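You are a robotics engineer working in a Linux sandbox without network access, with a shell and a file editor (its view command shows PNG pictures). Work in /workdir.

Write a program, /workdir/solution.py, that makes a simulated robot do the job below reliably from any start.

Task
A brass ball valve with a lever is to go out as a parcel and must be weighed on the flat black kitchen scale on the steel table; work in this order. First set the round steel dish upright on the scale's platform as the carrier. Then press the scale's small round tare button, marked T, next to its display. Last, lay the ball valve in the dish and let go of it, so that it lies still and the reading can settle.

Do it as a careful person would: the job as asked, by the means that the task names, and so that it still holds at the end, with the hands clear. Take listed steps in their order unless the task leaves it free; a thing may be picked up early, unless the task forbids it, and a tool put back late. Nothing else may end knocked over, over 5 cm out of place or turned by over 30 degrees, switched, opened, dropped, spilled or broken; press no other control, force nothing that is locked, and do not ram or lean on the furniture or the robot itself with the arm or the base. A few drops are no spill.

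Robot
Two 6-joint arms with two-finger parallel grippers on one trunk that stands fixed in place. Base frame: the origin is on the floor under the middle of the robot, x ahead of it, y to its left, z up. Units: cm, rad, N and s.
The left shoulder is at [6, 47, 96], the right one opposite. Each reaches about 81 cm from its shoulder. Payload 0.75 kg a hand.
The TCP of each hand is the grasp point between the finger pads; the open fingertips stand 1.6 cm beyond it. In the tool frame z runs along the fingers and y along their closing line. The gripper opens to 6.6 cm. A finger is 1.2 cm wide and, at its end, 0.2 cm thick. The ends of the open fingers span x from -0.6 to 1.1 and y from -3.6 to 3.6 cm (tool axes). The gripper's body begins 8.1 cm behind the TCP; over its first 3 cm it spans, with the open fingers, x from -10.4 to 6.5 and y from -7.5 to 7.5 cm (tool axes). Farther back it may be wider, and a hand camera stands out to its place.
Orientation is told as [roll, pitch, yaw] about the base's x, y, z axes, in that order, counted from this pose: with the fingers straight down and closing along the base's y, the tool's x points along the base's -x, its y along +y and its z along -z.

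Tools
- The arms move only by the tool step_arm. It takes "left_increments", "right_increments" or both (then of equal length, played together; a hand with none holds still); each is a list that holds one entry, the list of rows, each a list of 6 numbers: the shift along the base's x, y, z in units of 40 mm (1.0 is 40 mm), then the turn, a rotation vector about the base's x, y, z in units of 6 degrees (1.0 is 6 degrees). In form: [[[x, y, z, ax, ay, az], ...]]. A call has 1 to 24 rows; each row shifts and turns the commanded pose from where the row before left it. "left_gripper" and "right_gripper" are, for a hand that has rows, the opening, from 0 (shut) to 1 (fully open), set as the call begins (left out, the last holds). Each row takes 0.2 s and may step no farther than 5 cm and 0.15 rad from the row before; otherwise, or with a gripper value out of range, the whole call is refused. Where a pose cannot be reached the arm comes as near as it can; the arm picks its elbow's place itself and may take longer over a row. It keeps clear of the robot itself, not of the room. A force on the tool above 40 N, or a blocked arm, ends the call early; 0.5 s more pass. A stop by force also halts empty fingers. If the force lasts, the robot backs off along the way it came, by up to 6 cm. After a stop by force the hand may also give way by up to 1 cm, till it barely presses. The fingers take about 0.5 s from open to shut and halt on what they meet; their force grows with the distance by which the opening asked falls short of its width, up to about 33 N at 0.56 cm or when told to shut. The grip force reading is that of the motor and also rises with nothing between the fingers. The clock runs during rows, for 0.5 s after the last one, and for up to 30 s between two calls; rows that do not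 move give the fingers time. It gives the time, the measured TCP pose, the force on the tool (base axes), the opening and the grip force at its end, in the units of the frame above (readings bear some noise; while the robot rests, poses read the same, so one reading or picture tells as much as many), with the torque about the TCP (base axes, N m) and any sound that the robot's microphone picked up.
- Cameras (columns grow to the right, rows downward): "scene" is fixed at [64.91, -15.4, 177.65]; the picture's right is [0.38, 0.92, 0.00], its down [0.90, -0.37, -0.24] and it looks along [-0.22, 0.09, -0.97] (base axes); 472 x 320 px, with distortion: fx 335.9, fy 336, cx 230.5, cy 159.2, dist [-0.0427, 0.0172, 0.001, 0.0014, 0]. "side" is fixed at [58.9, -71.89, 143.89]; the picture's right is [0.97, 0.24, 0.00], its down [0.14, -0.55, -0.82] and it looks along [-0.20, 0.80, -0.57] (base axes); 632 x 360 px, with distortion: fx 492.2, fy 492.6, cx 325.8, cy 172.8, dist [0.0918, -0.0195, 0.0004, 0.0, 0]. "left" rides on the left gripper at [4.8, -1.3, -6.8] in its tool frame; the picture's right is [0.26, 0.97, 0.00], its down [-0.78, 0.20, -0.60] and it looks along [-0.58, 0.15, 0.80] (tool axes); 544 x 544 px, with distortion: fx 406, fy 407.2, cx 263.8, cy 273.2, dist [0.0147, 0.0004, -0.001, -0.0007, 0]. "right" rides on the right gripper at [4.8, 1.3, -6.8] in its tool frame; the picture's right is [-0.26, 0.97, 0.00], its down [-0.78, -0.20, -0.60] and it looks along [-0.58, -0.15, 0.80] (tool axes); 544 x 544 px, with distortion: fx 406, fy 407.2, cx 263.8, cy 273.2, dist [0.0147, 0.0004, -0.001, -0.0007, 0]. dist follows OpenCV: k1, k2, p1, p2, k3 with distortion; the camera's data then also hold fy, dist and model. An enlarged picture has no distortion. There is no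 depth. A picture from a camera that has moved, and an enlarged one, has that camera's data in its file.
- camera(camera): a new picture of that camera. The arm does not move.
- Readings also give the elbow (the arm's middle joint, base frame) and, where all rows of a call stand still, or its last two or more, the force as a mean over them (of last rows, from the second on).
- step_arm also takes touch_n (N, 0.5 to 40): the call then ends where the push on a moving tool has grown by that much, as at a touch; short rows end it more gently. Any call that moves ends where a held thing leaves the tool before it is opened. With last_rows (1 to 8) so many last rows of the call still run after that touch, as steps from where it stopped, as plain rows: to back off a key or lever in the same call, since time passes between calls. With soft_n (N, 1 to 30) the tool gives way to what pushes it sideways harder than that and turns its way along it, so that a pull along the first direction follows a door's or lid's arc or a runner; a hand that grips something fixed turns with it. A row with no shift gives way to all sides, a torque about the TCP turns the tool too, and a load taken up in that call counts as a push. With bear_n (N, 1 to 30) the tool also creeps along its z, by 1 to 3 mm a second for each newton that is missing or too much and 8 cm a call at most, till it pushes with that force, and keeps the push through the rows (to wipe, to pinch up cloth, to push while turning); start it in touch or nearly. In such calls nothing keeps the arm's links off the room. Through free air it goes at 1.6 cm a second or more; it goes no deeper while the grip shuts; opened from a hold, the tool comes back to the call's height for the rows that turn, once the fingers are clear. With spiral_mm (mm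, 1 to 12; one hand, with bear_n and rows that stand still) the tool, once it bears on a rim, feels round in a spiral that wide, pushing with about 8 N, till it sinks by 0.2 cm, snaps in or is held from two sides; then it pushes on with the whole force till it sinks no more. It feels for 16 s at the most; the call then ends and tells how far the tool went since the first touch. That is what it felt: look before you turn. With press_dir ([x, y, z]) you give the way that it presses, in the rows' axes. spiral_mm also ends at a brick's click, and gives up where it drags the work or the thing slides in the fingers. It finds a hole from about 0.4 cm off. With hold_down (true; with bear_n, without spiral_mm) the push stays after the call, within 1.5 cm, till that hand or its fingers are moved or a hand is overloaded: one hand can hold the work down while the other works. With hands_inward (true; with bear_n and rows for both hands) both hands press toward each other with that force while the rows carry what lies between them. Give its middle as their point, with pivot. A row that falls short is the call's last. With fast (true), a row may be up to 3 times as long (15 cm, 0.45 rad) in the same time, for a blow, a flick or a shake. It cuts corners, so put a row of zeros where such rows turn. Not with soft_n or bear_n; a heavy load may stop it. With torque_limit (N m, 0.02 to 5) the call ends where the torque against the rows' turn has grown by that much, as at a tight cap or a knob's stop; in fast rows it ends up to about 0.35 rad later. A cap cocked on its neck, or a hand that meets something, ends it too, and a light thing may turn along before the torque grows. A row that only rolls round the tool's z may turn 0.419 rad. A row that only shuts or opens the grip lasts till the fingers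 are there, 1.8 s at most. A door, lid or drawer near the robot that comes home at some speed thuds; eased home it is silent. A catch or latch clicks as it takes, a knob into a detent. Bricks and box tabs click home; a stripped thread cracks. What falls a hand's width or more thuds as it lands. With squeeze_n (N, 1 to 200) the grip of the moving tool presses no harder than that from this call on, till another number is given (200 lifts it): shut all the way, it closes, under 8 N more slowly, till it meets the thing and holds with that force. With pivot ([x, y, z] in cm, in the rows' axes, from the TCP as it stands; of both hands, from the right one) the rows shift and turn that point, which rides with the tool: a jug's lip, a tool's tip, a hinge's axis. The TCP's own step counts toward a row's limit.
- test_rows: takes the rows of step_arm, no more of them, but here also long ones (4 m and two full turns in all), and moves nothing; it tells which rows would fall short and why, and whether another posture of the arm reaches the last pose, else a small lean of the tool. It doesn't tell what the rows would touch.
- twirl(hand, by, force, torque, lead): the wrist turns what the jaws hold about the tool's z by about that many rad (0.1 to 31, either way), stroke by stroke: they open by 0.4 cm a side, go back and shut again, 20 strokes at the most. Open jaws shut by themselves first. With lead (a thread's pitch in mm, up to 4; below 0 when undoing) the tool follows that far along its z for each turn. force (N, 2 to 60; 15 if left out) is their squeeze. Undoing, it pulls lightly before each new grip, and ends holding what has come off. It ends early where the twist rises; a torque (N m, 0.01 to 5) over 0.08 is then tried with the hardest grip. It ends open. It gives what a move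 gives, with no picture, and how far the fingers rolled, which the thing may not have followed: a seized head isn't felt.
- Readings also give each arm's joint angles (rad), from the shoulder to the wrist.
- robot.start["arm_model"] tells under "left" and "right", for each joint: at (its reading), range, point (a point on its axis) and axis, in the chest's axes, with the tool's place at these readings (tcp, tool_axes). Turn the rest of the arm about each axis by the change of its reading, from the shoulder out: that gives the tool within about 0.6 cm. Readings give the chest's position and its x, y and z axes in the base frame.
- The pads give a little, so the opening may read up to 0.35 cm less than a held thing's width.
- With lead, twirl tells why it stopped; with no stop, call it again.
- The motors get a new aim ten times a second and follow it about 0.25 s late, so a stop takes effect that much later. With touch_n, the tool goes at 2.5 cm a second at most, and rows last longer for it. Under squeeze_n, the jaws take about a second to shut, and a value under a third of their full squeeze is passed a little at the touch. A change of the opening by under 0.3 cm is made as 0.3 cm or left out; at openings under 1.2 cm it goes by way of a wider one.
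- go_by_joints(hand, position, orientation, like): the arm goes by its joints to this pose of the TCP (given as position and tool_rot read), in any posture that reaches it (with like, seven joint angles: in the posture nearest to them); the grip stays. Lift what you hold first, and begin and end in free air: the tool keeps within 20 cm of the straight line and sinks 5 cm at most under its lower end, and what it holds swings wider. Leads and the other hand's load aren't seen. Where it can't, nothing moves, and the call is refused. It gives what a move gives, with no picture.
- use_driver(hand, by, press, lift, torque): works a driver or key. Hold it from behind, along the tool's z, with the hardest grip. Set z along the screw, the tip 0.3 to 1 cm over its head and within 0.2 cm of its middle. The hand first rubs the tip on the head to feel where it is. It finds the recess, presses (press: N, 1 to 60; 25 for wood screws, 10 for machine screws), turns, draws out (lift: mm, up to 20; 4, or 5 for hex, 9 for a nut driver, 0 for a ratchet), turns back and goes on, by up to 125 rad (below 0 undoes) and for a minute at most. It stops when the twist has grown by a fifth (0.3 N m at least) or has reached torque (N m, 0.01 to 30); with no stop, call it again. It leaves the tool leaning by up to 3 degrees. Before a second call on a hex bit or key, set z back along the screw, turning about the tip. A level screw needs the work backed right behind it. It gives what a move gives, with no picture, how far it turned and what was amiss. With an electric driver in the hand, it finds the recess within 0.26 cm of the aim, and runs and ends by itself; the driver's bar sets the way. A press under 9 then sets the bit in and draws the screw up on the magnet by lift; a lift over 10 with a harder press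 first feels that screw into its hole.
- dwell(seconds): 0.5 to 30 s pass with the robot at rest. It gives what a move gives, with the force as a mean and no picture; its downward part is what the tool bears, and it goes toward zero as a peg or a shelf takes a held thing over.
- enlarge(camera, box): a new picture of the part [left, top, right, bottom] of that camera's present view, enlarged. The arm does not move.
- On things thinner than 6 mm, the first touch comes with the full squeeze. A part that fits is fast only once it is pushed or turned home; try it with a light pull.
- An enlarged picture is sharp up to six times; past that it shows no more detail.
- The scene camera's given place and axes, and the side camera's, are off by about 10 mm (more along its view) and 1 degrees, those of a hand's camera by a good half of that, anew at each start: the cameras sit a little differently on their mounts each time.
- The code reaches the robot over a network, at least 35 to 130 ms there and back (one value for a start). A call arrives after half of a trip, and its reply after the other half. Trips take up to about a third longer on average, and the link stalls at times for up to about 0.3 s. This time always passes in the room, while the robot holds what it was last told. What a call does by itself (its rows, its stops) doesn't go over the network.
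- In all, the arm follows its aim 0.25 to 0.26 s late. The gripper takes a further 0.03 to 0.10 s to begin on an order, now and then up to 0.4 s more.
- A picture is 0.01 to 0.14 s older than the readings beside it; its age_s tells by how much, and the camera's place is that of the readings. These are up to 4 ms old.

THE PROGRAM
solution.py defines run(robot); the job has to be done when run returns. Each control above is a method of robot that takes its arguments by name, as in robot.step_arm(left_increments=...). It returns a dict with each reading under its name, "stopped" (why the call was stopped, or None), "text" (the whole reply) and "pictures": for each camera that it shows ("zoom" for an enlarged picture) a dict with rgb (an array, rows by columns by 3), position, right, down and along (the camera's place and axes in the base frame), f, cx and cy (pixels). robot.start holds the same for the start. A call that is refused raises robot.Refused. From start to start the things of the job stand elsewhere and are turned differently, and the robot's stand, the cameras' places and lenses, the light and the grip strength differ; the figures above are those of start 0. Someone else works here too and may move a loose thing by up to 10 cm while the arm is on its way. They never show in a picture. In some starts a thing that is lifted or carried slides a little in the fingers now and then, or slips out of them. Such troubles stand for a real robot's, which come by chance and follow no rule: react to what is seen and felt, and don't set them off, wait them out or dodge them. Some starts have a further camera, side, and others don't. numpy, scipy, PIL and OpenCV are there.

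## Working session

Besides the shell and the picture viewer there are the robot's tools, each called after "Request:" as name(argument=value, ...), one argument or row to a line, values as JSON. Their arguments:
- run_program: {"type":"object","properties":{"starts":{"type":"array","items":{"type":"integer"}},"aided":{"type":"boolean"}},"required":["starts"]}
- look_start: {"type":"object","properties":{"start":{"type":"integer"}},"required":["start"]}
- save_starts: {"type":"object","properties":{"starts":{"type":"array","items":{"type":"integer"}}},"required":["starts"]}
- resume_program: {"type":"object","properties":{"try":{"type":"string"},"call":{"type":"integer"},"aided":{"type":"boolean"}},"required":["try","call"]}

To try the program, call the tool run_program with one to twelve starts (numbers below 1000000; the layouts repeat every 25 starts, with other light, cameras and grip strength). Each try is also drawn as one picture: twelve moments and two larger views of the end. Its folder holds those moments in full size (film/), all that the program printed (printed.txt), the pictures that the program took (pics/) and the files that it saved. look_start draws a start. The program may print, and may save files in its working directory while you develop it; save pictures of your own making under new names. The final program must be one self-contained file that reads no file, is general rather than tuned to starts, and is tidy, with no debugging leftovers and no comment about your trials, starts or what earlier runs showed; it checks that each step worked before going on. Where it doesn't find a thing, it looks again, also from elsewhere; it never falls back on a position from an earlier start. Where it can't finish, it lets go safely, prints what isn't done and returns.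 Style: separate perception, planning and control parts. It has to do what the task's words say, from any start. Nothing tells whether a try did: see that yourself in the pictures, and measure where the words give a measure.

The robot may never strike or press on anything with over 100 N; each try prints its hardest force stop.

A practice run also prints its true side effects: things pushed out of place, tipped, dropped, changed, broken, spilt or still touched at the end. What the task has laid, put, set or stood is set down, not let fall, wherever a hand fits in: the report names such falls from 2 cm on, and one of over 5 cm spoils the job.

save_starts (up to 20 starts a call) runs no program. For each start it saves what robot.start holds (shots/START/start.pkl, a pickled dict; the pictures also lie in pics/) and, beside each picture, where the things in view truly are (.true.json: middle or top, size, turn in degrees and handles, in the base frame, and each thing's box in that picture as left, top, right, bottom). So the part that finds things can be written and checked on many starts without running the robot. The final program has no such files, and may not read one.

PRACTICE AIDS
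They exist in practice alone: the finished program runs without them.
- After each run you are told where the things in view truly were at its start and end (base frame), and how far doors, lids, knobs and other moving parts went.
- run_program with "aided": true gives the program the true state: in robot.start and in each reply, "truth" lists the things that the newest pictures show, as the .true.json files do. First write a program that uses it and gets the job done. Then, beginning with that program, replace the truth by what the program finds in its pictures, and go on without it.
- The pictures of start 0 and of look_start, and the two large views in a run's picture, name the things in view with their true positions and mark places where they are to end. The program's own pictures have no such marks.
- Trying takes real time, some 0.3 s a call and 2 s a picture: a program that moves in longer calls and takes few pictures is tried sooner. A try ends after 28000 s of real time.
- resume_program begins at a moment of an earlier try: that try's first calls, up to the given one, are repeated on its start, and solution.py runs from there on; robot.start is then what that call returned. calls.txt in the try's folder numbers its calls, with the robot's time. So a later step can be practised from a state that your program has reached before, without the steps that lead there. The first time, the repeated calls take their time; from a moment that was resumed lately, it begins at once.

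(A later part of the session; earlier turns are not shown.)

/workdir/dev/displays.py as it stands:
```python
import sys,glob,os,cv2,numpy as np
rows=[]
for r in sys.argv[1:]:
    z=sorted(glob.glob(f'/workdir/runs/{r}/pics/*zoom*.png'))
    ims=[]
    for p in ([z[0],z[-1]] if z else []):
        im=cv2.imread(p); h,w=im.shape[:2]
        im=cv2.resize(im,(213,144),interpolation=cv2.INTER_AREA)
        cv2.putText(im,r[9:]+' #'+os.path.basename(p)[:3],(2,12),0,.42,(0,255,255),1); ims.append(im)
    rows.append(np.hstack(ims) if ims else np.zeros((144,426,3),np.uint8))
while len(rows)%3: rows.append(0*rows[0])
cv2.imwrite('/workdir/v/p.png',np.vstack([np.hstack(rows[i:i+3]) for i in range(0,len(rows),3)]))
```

View /workdir/v/p.png

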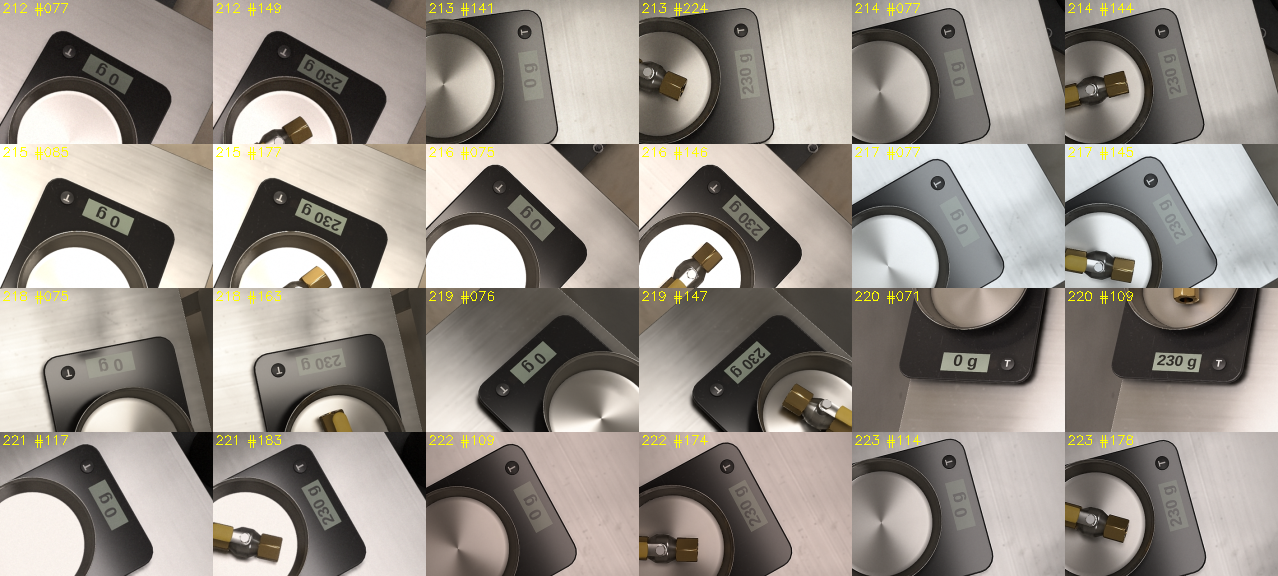

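Request:
run_program(
  starts=[224,225,226,227,228,229,230,231,232,233,234,235],
  aided=false,
)

```text
start 224: the program ran to its end; ended at 208 s after 117 calls; force stops 0; side effects: none; picture: runs/020_start224/film.png
truly, at the start (base frame, cm): steel parts dish middle [45.6, -23.8, 87.1], turned -82.0 degrees; kitchen scale pan top [53.8, 2.5, 86.8], turned -90.0 degrees; kitchen scale tare button middle [43.4, -3.0, 86.9], slid to -0.0 (shut 0.0, open 0.2); ball valve middle [71.8, -30.9, 87.2], turned -52.0 degrees; stirring rod middle [50.0, -56.5, 85.3], turned 4.0 degrees; kitchen scale middle [52.0, 2.5, 85.9], turned -90.0 degrees; washing-up liquid middle [72.0, -41.5, 96.2], turned -90.0 degrees; safety goggles middle [44.0, -68.0, 88.7], turned -70.0 degrees; ball valve lever middle [72.7, -32.1, 89.8], turned to 0.0 degrees (shut 90.0, open 0.0); lab beaker middle [59.8, -70.0, 89.7], turned 0.0 degrees; measuring jug middle [76.5, -65.0, 92.2], turned 0.0 degrees
truly, at the end (base frame, cm): steel parts dish middle [53.7, 2.6, 88.9], turned -34.0 degrees; kitchen scale pan top [53.8, 2.5, 86.8], turned -90.0 degrees; kitchen scale tare button middle [43.4, -3.0, 86.9], slid to -0.0 (shut 0.0, open 0.2); ball valve middle [54.9, 3.6, 90.4], turned 40.0 degrees; stirring rod middle [50.0, -56.5, 85.3], turned 4.0 degrees; ball valve lever middle [56.1, 4.5, 93.0], turned to 0.0 degrees (shut 90.0, open 0.0); safety goggles middle [44.0, -68.0, 88.7], turned -70.0 degrees
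truly, parts that move: kitchen scale tare button slides from 0 (shut) to 2 (open) mm: -0 at the start, -0 to 2 on the way, -0 at the end; ball valve lever turns from 90 (shut) to 0 (open) degrees: 0 at the start, 0 to 0 on the way, 0 at the end
Done: the valve lies in the dish on the tared scale.

start 225: the program ran to its end; ended at 254 s after 144 calls; force stops 0; side effects: none; picture: runs/020_start225/film.png
truly, at the start (base frame, cm): steel parts dish middle [39.5, -23.2, 87.1], turned -26.0 degrees; kitchen scale pan top [53.8, 11.2, 86.8], turned -90.0 degrees; kitchen scale tare button middle [43.4, 5.7, 86.9], slid to -0.0 (shut 0.0, open 0.2); ball valve middle [70.8, -18.0, 87.2], turned -175.0 degrees; kitchen scale middle [52.0, 11.2, 85.9], turned -90.0 degrees; stirring rod middle [50.0, -36.5, 85.3], turned 4.0 degrees; safety goggles middle [44.0, -48.0, 88.7], turned -70.0 degrees
truly, at the end (base frame, cm): steel parts dish middle [54.2, 11.4, 88.9], turned -22.0 degrees; kitchen scale pan top [53.8, 11.2, 86.8], turned -90.0 degrees; kitchen scale tare button middle [43.4, 5.7, 86.9], slid to -0.0 (shut 0.0, open 0.2); ball valve middle [54.6, 11.2, 90.4], turned -50.0 degrees; safety goggles middle [44.0, -48.0, 88.7], turned -70.0 degrees; stirring rod middle [50.0, -36.5, 85.3], turned 4.0 degrees; ball valve lever middle [55.6, 10.1, 93.0], turned to 0.1 degrees (shut 90.0, open 0.0); kitchen scale middle [52.0, 11.2, 85.9], turned -90.0 degrees; lab beaker middle [59.8, -50.0, 89.7], turned 0.0 degrees
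truly, parts that move: kitchen scale tare button slides from 0 (shut) to 2 (open) mm: -0 at the start, -0 to 2 on the way, -0 at the end; ball valve lever turns from 90 (shut) to 0 (open) degrees: 0 at the start, 0 to 0.1 on the way, 0.1 at the end
Done: the valve lies in the dish on the tared scale.

start 226: the program ran to its end; ended at 207 s after 124 calls; force stops 0; side effects: none; picture: runs/020_start226/film.png
truly, at the start (base frame, cm): steel parts dish middle [40.8, -11.1, 87.1], turned 55.0 degrees; kitchen scale pan top [53.8, 13.4, 86.8], turned -90.0 degrees; kitchen scale tare button middle [43.4, 7.9, 86.9], slid to -0.0 (shut 0.0, open 0.2); ball valve middle [65.5, -14.4, 87.2], turned 15.0 degrees; kitchen scale middle [52.0, 13.4, 85.9], turned -90.0 degrees; stirring rod middle [50.0, -46.5, 85.3], turned 4.0 degrees; ball valve lever middle [66.9, -14.0, 89.8], turned to 0.0 degrees (shut 90.0, open 0.0); washing-up liquid middle [72.0, -30.6, 96.2], turned -90.0 degrees; safety goggles middle [44.0, -58.0, 88.7], turned -70.0 degrees
truly, at the end (base frame, cm): steel parts dish middle [53.9, 13.3, 88.9], turned 54.0 degrees; kitchen scale pan top [53.8, 13.4, 86.8], turned -90.0 degrees; kitchen scale tare button middle [43.4, 7.9, 86.9], slid to -0.0 (shut 0.0, open 0.2); ball valve middle [54.1, 13.2, 90.4], turned -20.0 degrees; stirring rod middle [50.0, -46.5, 85.3], turned 4.0 degrees; safety goggles middle [44.0, -58.0, 88.7], turned -70.0 degrees; ball valve lever middle [55.5, 12.7, 93.0], turned to 0.0 degrees (shut 90.0, open 0.0); kitchen scale middle [52.0, 13.4, 85.9], turned -90.0 degrees
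truly, parts that move: kitchen scale tare button slides from 0 (shut) to 2 (open) mm: -0 at the start, -0 to 2 on the way, -0 at the end; ball valve lever turns from 90 (shut) to 0 (open) degrees: 0 at the start, 0 to 0 on the way, 0 at the end
Done: the valve lies in the dish on the tared scale.

start 227: the program ran to its end; ended at 163 s after 98 calls; force stops 0; side effects: none; picture: runs/020_start227/film.png
truly, at the start (base frame, cm): steel parts dish middle [38.7, -8.0, 87.1], turned -115.0 degrees; kitchen scale pan top [53.8, 23.4, 86.8], turned -90.0 degrees; kitchen scale tare button middle [43.4, 17.9, 86.9], slid to -0.0 (shut 0.0, open 0.2); ball valve middle [61.6, 7.3, 87.2], turned -44.0 degrees; kitchen scale middle [52.0, 23.4, 85.9], turned -90.0 degrees; ball valve lever middle [62.7, 6.3, 89.8], turned to 0.0 degrees (shut 90.0, open 0.0)
truly, at the end (base frame, cm): steel parts dish middle [53.0, 23.1, 88.9], turned -125.0 degrees; kitchen scale pan top [53.8, 23.4, 86.8], turned -90.0 degrees; kitchen scale tare button middle [43.4, 17.9, 86.9], slid to -0.0 (shut 0.0, open 0.2); ball valve middle [53.3, 23.0, 90.4], turned -74.0 degrees; ball valve lever middle [53.7, 21.6, 93.0], turned to 0.0 degrees (shut 90.0, open 0.0); safety goggles middle [44.0, -53.0, 88.7], turned -70.0 degrees; kitchen scale middle [52.0, 23.4, 85.9], turned -90.0 degrees; stirring rod middle [50.0, -41.5, 85.3], turned 4.0 degrees; lab beaker middle [59.8, -55.0, 89.7], turned 0.0 degrees
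truly, parts that move: kitchen scale tare button slides from 0 (shut) to 2 (open) mm: -0 at the start, -0 to 2 on the way, -0 at the end; ball valve lever turns from 90 (shut) to 0 (open) degrees: 0 at the start, 0 to 0 on the way, 0 at the end
Done: the valve lies in the dish on the tared scale.

start 228: the program ran to its end; ended at 265 s after 147 calls; force stops 0; side effects: none; picture: runs/020_start228/film.png
truly, at the start (base frame, cm): steel parts dish middle [41.3, -21.8, 87.1], turned -22.0 degrees; kitchen scale pan top [58.8, 8.0, 86.8], turned -90.0 degrees; kitchen scale tare button middle [48.4, 2.5, 86.9], slid to -0.0 (shut 0.0, open 0.2); ball valve middle [75.0, -17.4, 87.2], turned 46.0 degrees; kitchen scale middle [57.0, 8.0, 85.9], turned -90.0 degrees; stirring rod middle [50.0, -46.5, 85.3], turned 4.0 degrees
truly, at the end (base frame, cm): steel parts dish middle [59.2, 8.1, 88.9], turned -9.0 degrees; kitchen scale pan top [58.8, 8.0, 86.8], turned -90.0 degrees; kitchen scale tare button middle [48.4, 2.5, 86.9], slid to -0.0 (shut 0.0, open 0.2); ball valve middle [60.4, 7.2, 90.4], turned -29.0 degrees; stirring rod middle [50.0, -46.5, 85.3], turned 4.0 degrees; safety goggles middle [44.0, -58.0, 88.7], turned -70.0 degrees; kitchen scale middle [57.0, 8.0, 85.9], turned -90.0 degrees
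truly, parts that move: kitchen scale tare button slides from 0 (shut) to 2 (open) mm: -0 at the start, -0 to 2 on the way, -0 at the end; ball valve lever turns from 90 (shut) to 0 (open) degrees: 0 at the start, 0 to 0 on the way, 0 at the end
Done: the valve lies in the dish on the tared scale.

start 229: the program ran to its end; ended at 245 s after 144 calls; force stops 0; side effects: none; picture: runs/020_start229/film.png
truly, at the start (base frame, cm): steel parts dish middle [41.6, -22.7, 87.1], turned -38.0 degrees; kitchen scale pan top [53.8, 11.2, 86.8], turned -90.0 degrees; kitchen scale tare button middle [43.4, 5.7, 86.9], slid to -0.0 (shut 0.0, open 0.2); ball valve middle [58.4, -30.0, 87.2], turned -1.0 degrees; stirring rod middle [50.0, -36.5, 85.3], turned 4.0 degrees; kitchen scale middle [52.0, 11.2, 85.9], turned -90.0 degrees; ball valve lever middle [59.9, -30.0, 89.8], turned to 0.0 degrees (shut 90.0, open 0.0); safety goggles middle [44.0, -48.0, 88.7], turned -70.0 degrees; washing-up liquid middle [72.0, -32.8, 96.2], turned -90.0 degrees; lab beaker middle [59.8, -50.0, 89.7], turned 0.0 degrees
truly, at the end (base frame, cm): steel parts dish middle [54.5, 11.1, 88.9], turned -40.0 degrees; kitchen scale pan top [53.8, 11.2, 86.8], turned -90.0 degrees; kitchen scale tare button middle [43.4, 5.7, 86.9], slid to -0.0 (shut 0.0, open 0.2); ball valve middle [55.5, 10.6, 90.4], turned -28.0 degrees; safety goggles middle [44.0, -48.0, 88.7], turned -70.0 degrees; stirring rod middle [50.0, -36.5, 85.3], turned 4.0 degrees; kitchen scale middle [52.0, 11.2, 85.9], turned -90.0 degrees; ball valve lever middle [56.8, 9.9, 93.0], turned to 0.0 degrees (shut 90.0, open 0.0); lab beaker middle [59.8, -50.0, 89.7], turned 0.0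 degrees
truly, parts that move: kitchen scale tare button slides from 0 (shut) to 2 (open) mm: -0 at the start, -0 to 2 on the way, -0 at the end; ball valve lever turns from 90 (shut) to 0 (open) degrees: 0 at the start, 0 to 0 on the way, 0 at the end
Done: the valve lies in the dish on the tared scale.

start 230: the program ran to its end; ended at 258 s after 151 calls; force stops 0; side effects: none; picture: runs/020_start230/film.png
truly, at the start (base frame, cm): steel parts dish middle [38.1, -20.4, 87.1], turned 18.0 degrees; kitchen scale pan top [49.8, 13.0, 86.8], turned -90.0 degrees; kitchen scale tare button middle [39.4, 7.5, 86.9], slid to -0.0 (shut 0.0, open 0.2); ball valve middle [61.4, -9.7, 87.2], turned -156.0 degrees; kitchen scale middle [48.0, 13.0, 85.9], turned -90.0 degrees; ball valve lever middle [60.0, -10.3, 89.8], turned to 0.0 degrees (shut 90.0, open 0.0); stirring rod middle [50.0, -41.5, 85.3], turned 4.0 degrees; washing-up liquid middle [68.0, -31.0, 96.2], turned -90.0 degrees; safety goggles middle [44.0, -53.0, 88.7], turned -70.0 degrees
truly, at the end (base frame, cm): steel parts dish middle [49.5, 12.5, 88.9], turned 5.0 degrees; kitchen scale pan top [49.8, 13.0, 86.8], turned -90.0 degrees; kitchen scale tare button middle [39.4, 7.5, 86.9], slid to -0.0 (shut 0.0, open 0.2); ball valve middle [49.7, 12.4, 90.4], turned -69.0 degrees; safety goggles middle [44.0, -53.0, 88.7], turned -70.0 degrees; stirring rod middle [50.0, -41.5, 85.3], turned 4.0 degrees; ball valve lever middle [50.2, 11.0, 93.0], turned to 0.0 degrees (shut 90.0, open 0.0); kitchen scale middle [48.0, 13.0, 85.9], turned -90.0 degrees; washing-up liquid middle [68.0, -31.0, 96.2], turned -90.0 degrees; lab beaker middle [59.8, -55.0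, 89.7], turned 0.0 degrees
truly, parts that move: kitchen scale tare button slides from 0 (shut) to 2 (open) mm: -0 at the start, -0 to 2 on the way, -0 at the end; ball valve lever turns from 90 (shut) to 0 (open) degrees: 0 at the start, 0 to 0 on the way, 0 at the end
Setback: the dish is not where it was seen
Done: the valve lies in the dish on the tared scale.

start 231: the program ran to its end; ended at 226 s after 136 calls; force stops 0; side effects: none; picture: runs/020_start231/film.png
truly, at the start (base frame, cm): steel parts dish middle [48.3, -4.9, 87.1], turned 131.0 degrees; kitchen scale pan top [53.8, 15.6, 86.8], turned -90.0 degrees; kitchen scale tare button middle [43.4, 10.1, 86.9], slid to -0.0 (shut 0.0, open 0.2); ball valve middle [66.3, -13.3, 87.2], turned -120.0 degrees; kitchen scale middle [52.0, 15.6, 85.9], turned -90.0 degrees; ball valve lever middle [65.6, -14.6, 89.8], turned to 0.0 degrees (shut 90.0, open 0.0); stirring rod middle [50.0, -46.5, 85.3], turned 4.0 degrees; washing-up liquid middle [72.0, -28.4, 96.2], turned -90.0 degrees
truly, at the end (base frame, cm): steel parts dish middle [53.4, 14.8, 88.9], turned 125.0 degrees; kitchen scale pan top [53.8, 15.6, 86.8], turned -90.0 degrees; kitchen scale tare button middle [43.4, 10.1, 86.9], slid to -0.0 (shut 0.0, open 0.2); ball valve middle [53.5, 14.6, 90.4], turned -71.0 degrees; stirring rod middle [50.0, -46.5, 85.3], turned 4.0 degrees; safety goggles middle [44.0, -58.0, 88.7], turned -70.0 degrees; ball valve lever middle [53.9, 13.2, 93.0], turned to 0.0 degrees (shut 90.0, open 0.0); kitchen scale middle [52.0, 15.6, 85.9], turned -90.0 degrees
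truly, parts that move: kitchen scale tare button slides from 0 (shut) to 2 (open) mm: -0 at the start, -0 to 2 on the way, -0 at the end; ball valve lever turns from 90 (shut) to 0 (open) degrees: 0 at the start, 0 to 0 on the way, 0 at the end
Setback: the dish is not where it was seen
Done: the valve lies in the dish on the tared scale.

start 232: the program ran to its end; ended at 315 s after 173 calls; force stops 0; side effects: none; picture: runs/020_start232/film.png
truly, at the start (base frame, cm): steel parts dish middle [43.7, -15.1, 87.1], turned -55.0 degrees; kitchen scale pan top [53.8, 8.9, 86.8], turned -90.0 degrees; kitchen scale tare button middle [43.4, 3.4, 86.9], slid to -0.0 (shut 0.0, open 0.2); ball valve middle [67.8, -7.7, 87.2], turned 125.0 degrees; kitchen scale middle [52.0, 8.9, 85.9], turned -90.0 degrees; ball valve lever middle [66.9, -6.5, 89.8], turned to 0.0 degrees (shut 90.0, open 0.0)
truly, at the end (base frame, cm): steel parts dish middle [53.2, 8.2, 88.9], turned -68.0 degrees; kitchen scale pan top [53.8, 8.9, 86.8], turned -90.0 degrees; kitchen scale tare button middle [43.4, 3.4, 86.9], slid to -0.0 (shut 0.0, open 0.2); ball valve middle [54.1, 7.6, 90.4], turned -31.0 degrees; stirring rod middle [50.0, -56.5, 85.3], turned 4.0 degrees; ball valve lever middle [55.4, 6.8, 93.0], turned to 0.0 degrees (shut 90.0, open 0.0); kitchen scale middle [52.0, 8.9, 85.9], turned -90.0 degrees; safety goggles middle [44.0, -68.0, 88.7], turned -70.0 degrees
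truly, parts that move: kitchen scale tare button slides from 0 (shut) to 2 (open) mm: -0 at the start, -0 to 2 on the way, -0 at the end; ball valve lever turns from 90 (shut) to 0 (open) degrees: 0 at the start, 0 to 0 on the way, 0 at the end
Done: the valve lies in the dish on the tared scale.

start 233: the program ran to its end; ended at 190 s after 97 calls; force stops 0; side effects: none; picture: runs/020_start233/film.png
truly, at the start (base frame, cm): steel parts dish middle [37.5, -25.8, 87.1], turned 98.0 degrees; kitchen scale pan top [50.1, 8.0, 86.8], turned -90.0 degrees; kitchen scale tare button middle [39.7, 2.5, 86.9], slid to -0.0 (shut 0.0, open 0.2); ball valve middle [65.7, -12.1, 87.2], turned 27.0 degrees; kitchen scale middle [48.3, 8.0, 85.9], turned -90.0 degrees; stirring rod middle [50.0, -46.5, 85.3], turned 4.0 degrees; washing-up liquid middle [68.3, -36.0, 96.2], turned -90.0 degrees; safety goggles middle [44.0, -58.0, 88.7], turned -70.0 degrees; ball valve lever middle [67.0, -11.4, 89.8], turned to 0.0 degrees (shut 90.0, open 0.0); lab beaker middle [59.8, -60.0, 89.7], turned 0.0 degrees
truly, at the end (base frame, cm): steel parts dish middle [50.9, 8.0, 88.9], turned 32.0 degrees; kitchen scale pan top [50.1, 8.0, 86.8], turned -90.0 degrees; kitchen scale tare button middle [39.7, 2.5, 86.9], slid to -0.0 (shut 0.0, open 0.2); ball valve middle [51.5, 9.0, 90.4], turned 49.0 degrees; stirring rod middle [50.0, -46.5, 85.3], turned 4.0 degrees; safety goggles middle [44.0, -58.0, 88.7], turned -70.0 degrees; ball valve lever middle [52.4, 10.1, 93.0], turned to 0.0 degrees (shut 90.0, open 0.0); kitchen scale middle [48.3, 8.0, 85.9], turned -90.0 degrees; washing-up liquid middle [68.3, -36.0, 96.2], turned -90.0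 degrees
truly, parts that move: kitchen scale tare button slides from 0 (shut) to 2 (open) mm: -0 at the start, -0 to 2 on the way, -0 at the end; ball valve lever turns from 90 (shut) to 0 (open) degrees: 0 at the start, 0 to 0 on the way, 0 at the end
Done: the valve lies in the dish on the tared scale.

start 234: the program ran to its end; ended at 229 s after 129 calls; force stops 0; side effects: none; picture: runs/020_start234/film.png
truly, at the start (base frame, cm): steel parts dish middle [49.0, -17.3, 87.1], turned -138.0 degrees; kitchen scale pan top [53.8, 8.0, 86.8], turned -90.0 degrees; kitchen scale tare button middle [43.4, 2.5, 86.9], slid to -0.0 (shut 0.0, open 0.2); ball valve middle [71.2, -18.6, 87.2], turned -136.0 degrees; safety goggles middle [44.0, -68.0, 88.7], turned -70.0 degrees; kitchen scale middle [52.0, 8.0, 85.9], turned -90.0 degrees; copper elbow middle [46.0, -90.0, 86.2], turned -160.0 degrees; stirring rod middle [50.0, -56.5, 85.3], turned 4.0 degrees; lab beaker middle [59.8, -70.0, 89.7], turned 0.0 degrees; hose clip middle [62.0, -82.0, 85.6], turned 70.0 degrees; fluxed brass coupling middle [70.0, -76.0, 86.4], turned 15.0 degrees
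truly, at the end (base frame, cm): steel parts dish middle [53.4, 7.3, 88.9], turned -120.0 degrees; kitchen scale pan top [53.8, 8.0, 86.8], turned -90.0 degrees; kitchen scale tare button middle [43.4, 2.5, 86.9], slid to -0.0 (shut 0.0, open 0.2); ball valve middle [53.9, 7.6, 90.4], turned -136.0 degrees; ball valve lever middle [52.8, 6.5, 93.0], turned to 0.0 degrees (shut 90.0, open 0.0); stirring rod middle [50.0, -56.5, 85.3], turned 4.0 degrees; kitchen scale middle [52.0, 8.0, 85.9], turned -90.0 degrees; safety goggles middle [44.0, -68.0, 88.7], turned -70.0 degrees
truly, parts that move: kitchen scale tare button slides from 0 (shut) to 2 (open) mm: -0 at the start, -0 to 2 on the way, -0 at the end; ball valve lever turns from 90 (shut) to 0 (open) degrees: 0 at the start, 0 to 0 on the way, 0 at the end
Setback: the dish is not where it was seen
Done: the valve lies in the dish on the tared scale.

start 235: the program ran to its end; ended at 216 s after 125 calls; force stops 0; side effects: none; picture: runs/020_start235/film.png
truly, at the start (base frame, cm): steel parts dish middle [44.1, 0.9, 87.1], turned -97.0 degrees; kitchen scale pan top [58.8, 21.7, 86.8], turned -90.0 degrees; kitchen scale tare button middle [48.4, 16.2, 86.9], slid to -0.0 (shut 0.0, open 0.2); ball valve middle [53.2, -12.4, 87.2], turned 29.0 degrees; ball valve lever middle [54.5, -11.7, 89.8], turned to 0.0 degrees (shut 90.0, open 0.0); kitchen scale middle [57.0, 21.7, 85.9], turned -90.0 degrees; stirring rod middle [55.0, -41.5, 85.3], turned 4.0 degrees
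truly, at the end (base frame, cm): steel parts dish middle [57.8, 21.5, 88.9], turned -101.0 degrees; kitchen scale pan top [58.8, 21.7, 86.8], turned -90.0 degrees; kitchen scale tare button middle [48.4, 16.2, 86.9], slid to -0.0 (shut 0.0, open 0.2); ball valve middle [57.9, 21.4, 90.4], turned -22.0 degrees; safety goggles middle [49.0, -53.0, 88.7], turned -70.0 degrees; ball valve lever middle [59.3, 20.8, 93.0], turned to 0.0 degrees (shut 90.0, open 0.0); stirring rod middle [55.0, -41.5, 85.3], turned 4.0 degrees; kitchen scale middle [57.0, 21.7, 85.9], turned -90.0 degrees
truly, parts that move: kitchen scale tare button slides from 0 (shut) to 2 (open) mm: -0 at the start, -0 to 2 on the way, -0 at the end; ball valve lever turns from 90 (shut) to 0 (open) degrees: 0 at the start, 0 to 0 on the way, 0 at the end
Setback: the valve is not where it was seen
Done: the valve lies in the dish on the tared scale.
```

```bash
cd /workdir && python dev/displays.py $(cd runs; ls -d 020_*)
```

```text
(no output)
```

View /workdir/v/p.png

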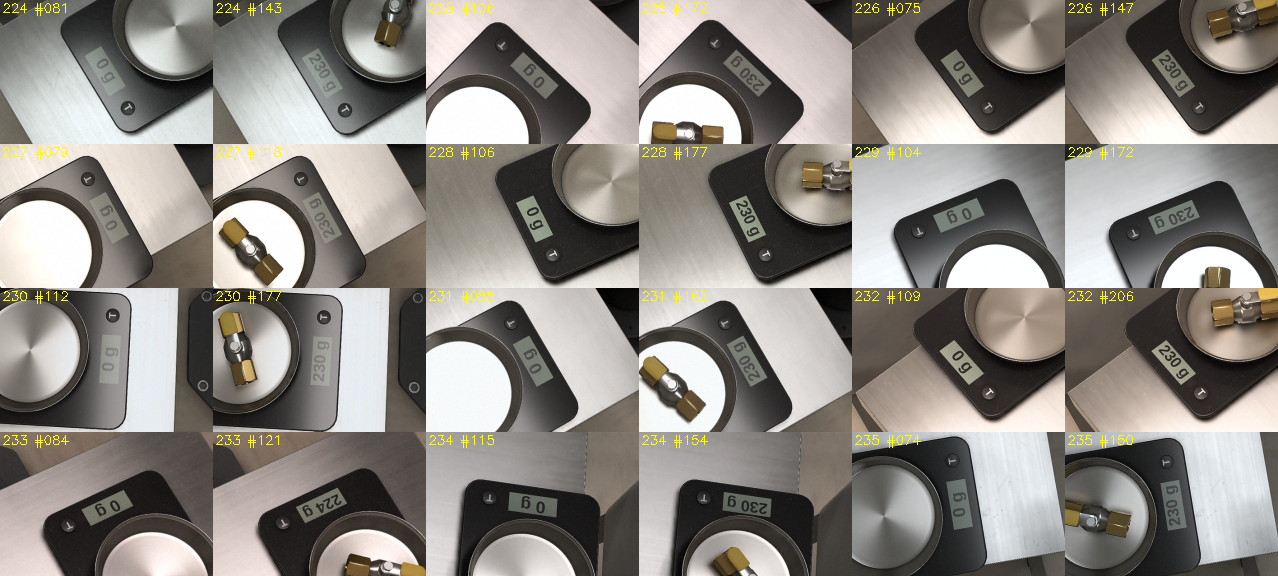

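Request:
run_program(
  starts=[236,51213,77003,90024,123407,345615,500000,654323,700009,812318,904321,999904],
  aided=false,
)

```text
start 236: the program ran to its end; ended at 341 s after 169 calls; force stops 0; side effects: none; picture: runs/021_start236/film.png
truly, at the start (base frame, cm): steel parts dish middle [42.5, -14.9, 87.1], turned -161.0 degrees; kitchen scale pan top [64.8, 8.0, 86.8], turned -90.0 degrees; kitchen scale tare button middle [54.4, 2.5, 86.9], slid to -0.0 (shut 0.0, open 0.2); ball valve middle [60.3, -15.5, 87.2], turned 102.0 degrees; ball valve lever middle [60.0, -14.0, 89.8], turned to 0.0 degrees (shut 90.0, open 0.0); stirring rod middle [50.0, -46.5, 85.3], turned 4.0 degrees; safety goggles middle [44.0, -58.0, 88.7], turned -70.0 degrees; kitchen scale middle [63.0, 8.0, 85.9], turned -90.0 degrees
truly, at the end (base frame, cm): steel parts dish middle [51.6, -2.0, 88.3], turned -127.0 degrees; kitchen scale pan top [64.8, 8.0, 86.8], turned -90.0 degrees; kitchen scale tare button middle [54.4, 2.5, 86.9], slid to -0.0 (shut 0.0, open 0.2); ball valve middle [60.3, -15.5, 87.2], turned 102.0 degrees; stirring rod middle [50.0, -46.5, 85.3], turned 4.0 degrees; safety goggles middle [44.0, -58.0, 88.7], turned -70.0 degrees; ball valve lever middle [60.0, -14.0, 89.8], turned to 0.0 degrees (shut 90.0, open 0.0)
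truly, parts that move: kitchen scale tare button slides from 0 (shut) to 2 (open) mm: -0 at the start, -0 to -0 on the way, -0 at the end; ball valve lever turns from 90 (shut) to 0 (open) degrees: 0 at the start, 0 to 0 on the way, 0 at the end
Setback: the dish is not where it was seen
Setback: the left arm was held up: stopped in row 13 (left hand): the held thing left the tool; the commanded pose is now the measured one
Setback: the dish is no longer where it was seen
Setback: the dish is no longer where it was seen
Setback: the dish is no longer where it was seen
Setback: the dish is no longer where it was seen
Setback: the dish is no longer where it was seen
Setback: the dish is no longer where it was seen
Setback: the dish is no longer where it was seen
Setback: the dish is no longer where it was seen
Setback: the dish is no longer where it was seen
Setback: the dish is no longer where it was seen
Setback: the dish is no longer where it was seen
Setback: the dish is no longer where it was seen
Setback: the dish is no longer where it was seen
Setback: the dish is no longer where it was seen
Not done: setting the dish on the scale, taring the scale, laying the valve in the dish

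start 51213: the program ran to its end; ended at 313 s after 172 calls; force stops 0; side effects: none; picture: runs/021_start51213/film.png
truly, at the start (base frame, cm): steel parts dish middle [48.1, -18.5, 87.1], turned 87.0 degrees; kitchen scale pan top [59.9, 8.0, 86.8], turned -90.0 degrees; kitchen scale tare button middle [49.5, 2.5, 86.9], slid to -0.0 (shut 0.0, open 0.2); ball valve middle [75.3, -17.5, 87.2], turned 83.0 degrees; kitchen scale middle [58.1, 8.0, 85.9], turned -90.0 degrees; stirring rod middle [50.0, -46.5, 85.3], turned 4.0 degrees; ball valve lever middle [75.5, -16.0, 89.8], turned to 0.0 degrees (shut 90.0, open 0.0); safety goggles middle [44.0, -58.0, 88.7], turned -70.0 degrees
truly, at the end (base frame, cm): steel parts dish middle [59.9, 7.6, 88.9], turned 80.0 degrees; kitchen scale pan top [59.9, 8.0, 86.8], turned -90.0 degrees; kitchen scale tare button middle [49.5, 2.5, 86.9], slid to -0.0 (shut 0.0, open 0.2); ball valve middle [60.9, 7.2, 90.4], turned -29.0 degrees; stirring rod middle [50.0, -46.5, 85.3], turned 4.0 degrees; safety goggles middle [44.0, -58.0, 88.7], turned -70.0 degrees
truly, parts that move: kitchen scale tare button slides from 0 (shut) to 2 (open) mm: -0 at the start, -0 to 2 on the way, -0 at the end; ball valve lever turns from 90 (shut) to 0 (open) degrees: 0 at the start, 0 to 0 on the way, 0 at the end
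Setback: the dish is not where it was seen
Done: the valve lies in the dish on the tared scale.

start 77003: the program ran to its end; ended at 252 s after 149 calls; force stops 0; side effects: none; picture: runs/021_start77003/film.png
truly, at the start (base frame, cm): steel parts dish middle [41.3, -21.8, 87.1], turned -22.0 degrees; kitchen scale pan top [58.8, 8.0, 86.8], turned -90.0 degrees; kitchen scale tare button middle [48.4, 2.5, 86.9], slid to -0.0 (shut 0.0, open 0.2); ball valve middle [75.0, -17.4, 87.2], turned 46.0 degrees; kitchen scale middle [57.0, 8.0, 85.9], turned -90.0 degrees; stirring rod middle [50.0, -46.5, 85.3], turned 4.0 degrees
truly, at the end (base frame, cm): steel parts dish middle [58.7, 7.8, 88.9], turned -49.0 degrees; kitchen scale pan top [58.8, 8.0, 86.8], turned -90.0 degrees; kitchen scale tare button middle [48.4, 2.5, 86.9], slid to -0.0 (shut 0.0, open 0.2); ball valve middle [59.7, 7.3, 90.4], turned -30.0 degrees; stirring rod middle [50.0, -46.5, 85.3], turned 4.0 degrees; safety goggles middle [44.0, -58.0, 88.7], turned -70.0 degrees; kitchen scale middle [57.0, 8.0, 85.9], turned -90.0 degrees; ball valve lever middle [61.0, 6.5, 93.0], turned to 0.0 degrees (shut 90.0, open 0.0)
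truly, parts that move: kitchen scale tare button slides from 0 (shut) to 2 (open) mm: -0 at the start, -0 to 2 on the way, -0 at the end; ball valve lever turns from 90 (shut) to 0 (open) degrees: 0 at the start, 0 to 0 on the way, 0 at the end
Done: the valve lies in the dish on the tared scale.

start 90024: the program ran to its end; ended at 367 s after 166 calls; force stops 0; side effects: none; picture: runs/021_start90024/film.png
truly, at the start (base frame, cm): steel parts dish middle [45.6, -23.8, 87.1], turned -82.0 degrees; kitchen scale pan top [53.8, 2.5, 86.8], turned -90.0 degrees; kitchen scale tare button middle [43.4, -3.0, 86.9], slid to -0.0 (shut 0.0, open 0.2); ball valve middle [71.8, -30.9, 87.2], turned -52.0 degrees; kitchen scale middle [52.0, 2.5, 85.9], turned -90.0 degrees; stirring rod middle [50.0, -56.5, 85.3], turned 4.0 degrees
truly, at the end (base frame, cm): steel parts dish middle [54.2, 2.8, 88.9], turned -34.0 degrees; kitchen scale pan top [53.8, 2.5, 86.8], turned -90.0 degrees; kitchen scale tare button middle [43.4, -3.0, 86.9], slid to -0.0 (shut 0.0, open 0.2); ball valve middle [80.7, -27.4, 87.2], turned -75.0 degrees; stirring rod middle [50.0, -56.5, 85.3], turned 4.0 degrees; safety goggles middle [44.0, -68.0, 88.7], turned -70.0 degrees
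truly, parts that move: kitchen scale tare button slides from 0 (shut) to 2 (open) mm: -0 at the start, -0 to 2 on the way, -0 at the end; ball valve lever turns from 90 (shut) to 0 (open) degrees: 0 at the start, 0 to 0 on the way, 0 at the end
Setback: the valve is not where it was seen
Setback: no hand can take the valve where it is
Setback: no hand can take the valve where it is
Setback: no hand can take the valve where it is
Setback: no hand can take the valve where it is
Setback: no hand can take the valve where it is
Setback: no hand can take the valve where it is
Setback: no hand can take the valve where it is
Setback: no hand can take the valve where it is
Setback: no hand can take the valve where it is
Setback: no hand can take the valve where it is
Setback: no hand can take the valve where it is
Setback: no hand can take the valve where it is
Setback: no hand can take the valve where it is
Setback: no hand can take the valve where it is
Setback: no hand can take the valve where it is
Not done: laying the valve in the dish

start 123407: the program ran to its end; ended at 296 s after 173 calls; force stops 0; side effects: none; picture: runs/021_start123407/film.png
truly, at the start (base frame, cm): steel parts dish middle [43.7, -15.1, 87.1], turned -55.0 degrees; kitchen scale pan top [53.8, 8.9, 86.8], turned -90.0 degrees; kitchen scale tare button middle [43.4, 3.4, 86.9], slid to -0.0 (shut 0.0, open 0.2); ball valve middle [67.8, -7.7, 87.2], turned 125.0 degrees; kitchen scale middle [52.0, 8.9, 85.9], turned -90.0 degrees; ball valve lever middle [66.9, -6.5, 89.8], turned to 0.0 degrees (shut 90.0, open 0.0)
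truly, at the end (base frame, cm): steel parts dish middle [53.6, 8.9, 88.9], turned -56.0 degrees; kitchen scale pan top [53.8, 8.9, 86.8], turned -90.0 degrees; kitchen scale tare button middle [43.4, 3.4, 86.9], slid to -0.0 (shut 0.0, open 0.2); ball valve middle [53.6, 8.8, 90.4], turned -63.0 degrees; ball valve lever middle [54.3, 7.5, 93.0], turned to 0.0 degrees (shut 90.0, open 0.0); stirring rod middle [50.0, -56.5, 85.3], turned 4.0 degrees; kitchen scale middle [52.0, 8.9, 85.9], turned -90.0 degrees; safety goggles middle [44.0, -68.0, 88.7], turned -70.0 degrees
truly, parts that move: kitchen scale tare button slides from 0 (shut) to 2 (open) mm: -0 at the start, -0 to 2 on the way, -0 at the end; ball valve lever turns from 90 (shut) to 0 (open) degrees: 0 at the start, 0 to 0 on the way, 0 at the end
Done: the valve lies in the dish on the tared scale.

start 345615: the program ran to its end; ended at 276 s after 162 calls; force stops 0; side effects: none; picture: runs/021_start345615/film.png
truly, at the start (base frame, cm): steel parts dish middle [40.9, -13.1, 87.1], turned -108.0 degrees; kitchen scale pan top [53.8, 16.0, 86.8], turned -90.0 degrees; kitchen scale tare button middle [43.4, 10.5, 86.9], slid to -0.0 (shut 0.0, open 0.2); ball valve middle [74.1, -15.7, 87.2], turned 42.0 degrees; kitchen scale middle [52.0, 16.0, 85.9], turned -90.0 degrees; stirring rod middle [50.0, -41.5, 85.3], turned 4.0 degrees
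truly, at the end (base frame, cm): steel parts dish middle [54.2, 16.2, 88.9], turned -121.0 degrees; kitchen scale pan top [53.8, 16.0, 86.8], turned -90.0 degrees; kitchen scale tare button middle [43.4, 10.5, 86.9], slid to -0.0 (shut 0.0, open 0.2); ball valve middle [54.2, 16.3, 90.4], turned -30.0 degrees; safety goggles middle [44.0, -53.0, 88.7], turned -70.0 degrees; stirring rod middle [50.0, -41.5, 85.3], turned 4.0 degrees; ball valve lever middle [55.5, 15.5, 93.0], turned to 0.0 degrees (shut 90.0, open 0.0); kitchen scale middle [52.0, 16.0, 85.9], turned -90.0 degrees; lab beaker middle [59.8, -55.0, 89.7], turned 0.0 degrees
truly, parts that move: kitchen scale tare button slides from 0 (shut) to 2 (open) mm: -0 at the start, -0 to 2 on the way, -0 at the end; ball valve lever turns from 90 (shut) to 0 (open) degrees: 0 at the start, 0 to 0 on the way, 0 at the end
Setback: the left arm was held up: stopped in row 8 (left hand): the held thing left the tool; the commanded pose is now the measured one
Done: the valve lies in the dish on the tared scale.

start 500000: the program ran to its end; ended at 265 s after 156 calls; force stops 0; side effects: none; picture: runs/021_start500000/film.png
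truly, at the start (base frame, cm): steel parts dish middle [39.5, -23.2, 87.1], turned -26.0 degrees; kitchen scale pan top [53.8, 11.2, 86.8], turned -90.0 degrees; kitchen scale tare button middle [43.4, 5.7, 86.9], slid to -0.0 (shut 0.0, open 0.2); ball valve middle [70.8, -18.0, 87.2], turned -175.0 degrees; kitchen scale middle [52.0, 11.2, 85.9], turned -90.0 degrees; stirring rod middle [50.0, -36.5, 85.3], turned 4.0 degrees; safety goggles middle [44.0, -48.0, 88.7], turned -70.0 degrees
truly, at the end (base frame, cm): steel parts dish middle [54.4, 11.2, 88.9], turned -22.0 degrees; kitchen scale pan top [53.8, 11.2, 86.8], turned -90.0 degrees; kitchen scale tare button middle [43.4, 5.7, 86.9], slid to -0.0 (shut 0.0, open 0.2); ball valve middle [54.7, 11.0, 90.4], turned -50.0 degrees; safety goggles middle [44.0, -48.0, 88.7], turned -70.0 degrees; stirring rod middle [50.0, -36.5, 85.3], turned 4.0 degrees; ball valve lever middle [55.7, 9.9, 93.0], turned to 0.0 degrees (shut 90.0, open 0.0); kitchen scale middle [52.0, 11.2, 85.9], turned -90.0 degrees; lab beaker middle [59.8, -50.0, 89.7], turned 0.0 degrees
truly, parts that move: kitchen scale tare button slides from 0 (shut) to 2 (open) mm: -0 at the start, -0 to 2 on the way, -0 at the end; ball valve lever turns from 90 (shut) to 0 (open) degrees: 0 at the start, 0 to 0 on the way, 0 at the end
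Setback: the dish is not where it was seen
Done: the valve lies in the dish on the tared scale.

start 654323: the program ran to its end; ended at 324 s after 175 calls; force stops 0; side effects: none; picture: runs/021_start654323/film.png
truly, at the start (base frame, cm): steel parts dish middle [44.4, -14.6, 87.1], turned 34.0 degrees; kitchen scale pan top [59.2, 18.0, 86.8], turned -90.0 degrees; kitchen scale tare button middle [48.8, 12.5, 86.9], slid to -0.0 (shut 0.0, open 0.2); ball valve middle [65.4, 3.3, 87.2], turned -120.0 degrees; stirring rod middle [50.0, -36.5, 85.3], turned 4.0 degrees; safety goggles middle [44.0, -48.0, 88.7], turned -70.0 degrees; kitchen scale middle [57.4, 18.0, 85.9], turned -90.0 degrees; ball valve lever middle [64.6, 2.0, 89.8], turned to 0.0 degrees (shut 90.0, open 0.0)
truly, at the end (base frame, cm): steel parts dish middle [60.2, 19.2, 88.9], turned 43.0 degrees; kitchen scale pan top [59.2, 18.0, 86.8], turned -90.0 degrees; kitchen scale tare button middle [48.8, 12.5, 86.9], slid to -0.0 (shut 0.0, open 0.2); ball valve middle [61.4, 18.9, 90.4], turned 179.0 degrees; safety goggles middle [44.0, -48.0, 88.7], turned -70.0 degrees; stirring rod middle [50.0, -36.5, 85.3], turned 4.0 degrees; ball valve lever middle [59.9, 18.9, 93.0], turned to 0.0 degrees (shut 90.0, open 0.0); kitchen scale middle [57.4, 18.0, 85.9], turned -90.0 degrees; lab beaker middle [59.8, -50.0, 89.7], turned 0.0 degrees
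truly, parts that move: kitchen scale tare button slides from 0 (shut) to 2 (open) mm: -0 at the start, -0 to 2 on the way, -0 at the end; ball valve lever turns from 90 (shut) to 0 (open) degrees: 0 at the start, 0 to 0 on the way, 0 at the end
Setback: no hand can take the valve where it is
Done: the valve lies in the dish on the tared scale.

start 700009: the program ran to its end; ended at 218 s after 127 calls; force stops 0; side effects: none; picture: runs/021_start700009/film.png
truly, at the start (base frame, cm): steel parts dish middle [49.0, -17.3, 87.1], turned -138.0 degrees; kitchen scale pan top [53.8, 8.0, 86.8], turned -90.0 degrees; kitchen scale tare button middle [43.4, 2.5, 86.9], slid to -0.0 (shut 0.0, open 0.2); ball valve middle [71.2, -18.6, 87.2], turned -136.0 degrees; kitchen scale middle [52.0, 8.0, 85.9], turned -90.0 degrees; washing-up liquid middle [72.0, -36.0, 96.2], turned -90.0 degrees; stirring rod middle [50.0, -56.5, 85.3], turned 4.0 degrees; ball valve lever middle [70.1, -19.6, 89.8], turned to 0.0 degrees (shut 90.0, open 0.0); safety goggles middle [44.0, -68.0, 88.7], turned -70.0 degrees
truly, at the end (base frame, cm): steel parts dish middle [53.4, 7.4, 88.9], turned -132.0 degrees; kitchen scale pan top [53.8, 8.0, 86.8], turned -90.0 degrees; kitchen scale tare button middle [43.4, 2.5, 86.9], slid to -0.0 (shut 0.0, open 0.2); ball valve middle [53.7, 7.7, 90.4], turned -115.0 degrees; ball valve lever middle [53.1, 6.3, 93.0], turned to 0.0 degrees (shut 90.0, open 0.0); stirring rod middle [50.0, -56.5, 85.3], turned 4.0 degrees; kitchen scale middle [52.0, 8.0, 85.9], turned -90.0 degrees; safety goggles middle [44.0, -68.0, 88.7], turned -70.0 degrees
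truly, parts that move: kitchen scale tare button slides from 0 (shut) to 2 (open) mm: -0 at the start, -0 to 2 on the way, -0 at the end; ball valve lever turns from 90 (shut) to 0 (open) degrees: 0 at the start, 0 to 0 on the way, 0 at the end
Setback: the dish is not where it was seen
Done: the valve lies in the dish on the tared scale.

start 812318: the program ran to its end; ended at 234 s after 137 calls; force stops 0; side effects: none; picture: runs/021_start812318/film.png
truly, at the start (base frame, cm): steel parts dish middle [39.8, -4.8, 87.1], turned 93.0 degrees; kitchen scale pan top [53.8, 28.6, 86.8], turned -90.0 degrees; kitchen scale tare button middle [43.4, 23.1, 86.9], slid to -0.0 (shut 0.0, open 0.2); ball valve middle [62.6, -5.3, 87.2], turned 162.0 degrees; kitchen scale middle [52.0, 28.6, 85.9], turned -90.0 degrees; ball valve lever middle [61.2, -4.8, 89.8], turned to 0.0 degrees (shut 90.0, open 0.0); stirring rod middle [50.0, -31.5, 85.3], turned 4.0 degrees; safety goggles middle [44.0, -43.0, 88.7], turned -70.0 degrees
truly, at the end (base frame, cm): steel parts dish middle [53.6, 28.2, 88.9], turned 84.0 degrees; kitchen scale pan top [53.8, 28.6, 86.8], turned -90.0 degrees; kitchen scale tare button middle [43.4, 23.1, 86.9], slid to -0.0 (shut 0.0, open 0.2); ball valve middle [53.5, 28.3, 90.4], turned -169.0 degrees; safety goggles middle [44.0, -43.0, 88.7], turned -70.0 degrees; ball valve lever middle [52.0, 28.0, 93.0], turned to 0.0 degrees (shut 90.0, open 0.0); stirring rod middle [50.0, -31.5, 85.3], turned 4.0 degrees; kitchen scale middle [52.0, 28.6, 85.9], turned -90.0 degrees; lab beaker middle [59.8, -45.0, 89.7], turned 0.0 degrees; copper elbow middle [46.0, -65.0, 86.2], turned -160.0 degrees
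truly, parts that move: kitchen scale tare button slides from 0 (shut) to 2 (open) mm: -0 at the start, -0 to 2 on the way, -0 at the end; ball valve lever turns from 90 (shut) to 0 (open) degrees: 0 at the start, 0 to 0 on the way, 0 at the end
Done: the valve lies in the dish on the tared scale.

start 904321: the program ran to its end; ended at 268 s after 152 calls; force stops 0; side effects: none; picture: runs/021_start904321/film.png
truly, at the start (base frame, cm): steel parts dish middle [40.6, -18.4, 87.1], turned 99.0 degrees; kitchen scale pan top [53.8, 7.4, 86.8], turned -90.0 degrees; kitchen scale tare button middle [43.4, 1.9, 86.9], slid to -0.0 (shut 0.0, open 0.2); ball valve middle [66.2, -8.5, 87.2], turned -12.0 degrees; kitchen scale middle [52.0, 7.4, 85.9], turned -90.0 degrees; stirring rod middle [50.0, -41.5, 85.3], turned 4.0 degrees; safety goggles middle [44.0, -53.0, 88.7], turned -70.0 degrees; ball valve lever middle [67.7, -8.8, 89.8], turned to 0.0 degrees (shut 90.0, open 0.0); washing-up liquid middle [72.0, -36.6, 96.2], turned -90.0 degrees
truly, at the end (base frame, cm): steel parts dish middle [54.2, 7.6, 88.9], turned 107.0 degrees; kitchen scale pan top [53.8, 7.4, 86.8], turned -90.0 degrees; kitchen scale tare button middle [43.4, 1.9, 86.9], slid to -0.0 (shut 0.0, open 0.2); ball valve middle [54.3, 7.5, 90.4], turned -40.0 degrees; safety goggles middle [44.0, -53.0, 88.7], turned -70.0 degrees; stirring rod middle [50.0, -41.5, 85.3], turned 4.0 degrees; ball valve lever middle [55.5, 6.5, 93.0], turned to 0.0 degrees (shut 90.0, open 0.0); kitchen scale middle [52.0, 7.4, 85.9], turned -90.0 degrees; lab beaker middle [59.8, -55.0, 89.7], turned 0.0 degrees
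truly, parts that move: kitchen scale tare button slides from 0 (shut) to 2 (open) mm: -0 at the start, -0 to 2 on the way, -0 at the end; ball valve lever turns from 90 (shut) to 0 (open) degrees: 0 at the start, 0 to 0 on the way, 0 at the end
Setback: the valve is not where it was seen
Done: the valve lies in the dish on the tared scale.

start 999904: the program ran to its end; ended at 243 s after 150 calls; force stops 0; side effects: none; picture: runs/021_start999904/film.png
truly, at the start (base frame, cm): steel parts dish middle [41.6, -22.7, 87.1], turned -38.0 degrees; kitchen scale pan top [53.8, 11.2, 86.8], turned -90.0 degrees; kitchen scale tare button middle [43.4, 5.7, 86.9], slid to -0.0 (shut 0.0, open 0.2); ball valve middle [58.4, -30.0, 87.2], turned -1.0 degrees; kitchen scale middle [52.0, 11.2, 85.9], turned -90.0 degrees; stirring rod middle [50.0, -36.5, 85.3], turned 4.0 degrees; safety goggles middle [44.0, -48.0, 88.7], turned -70.0 degrees; ball valve lever middle [59.9, -30.0, 89.8], turned to 0.0 degrees (shut 90.0, open 0.0)
truly, at the end (base frame, cm): steel parts dish middle [54.2, 11.1, 88.9], turned -63.0 degrees; kitchen scale pan top [53.8, 11.2, 86.8], turned -90.0 degrees; kitchen scale tare button middle [43.4, 5.7, 86.9], slid to -0.0 (shut 0.0, open 0.2); ball valve middle [55.3, 9.6, 90.4], turned -58.0 degrees; safety goggles middle [44.0, -48.0, 88.7], turned -70.0 degrees; stirring rod middle [50.0, -36.5, 85.3], turned 4.0 degrees; kitchen scale middle [52.0, 11.2, 85.9], turned -90.0 degrees; ball valve lever middle [56.1, 8.3, 93.0], turned to 0.0 degrees (shut 90.0, open 0.0); lab beaker middle [59.8, -50.0, 89.7], turned 0.0 degrees
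truly, parts that move: kitchen scale tare button slides from 0 (shut) to 2 (open) mm: -0 at the start, -0 to 2 on the way, -0 at the end; ball valve lever turns from 90 (shut) to 0 (open) degrees: 0 at the start, 0 to 0 on the way, 0 at the end
Setback: the valve is not where it was seen
Done: the valve lies in the dish on the tared scale.
```

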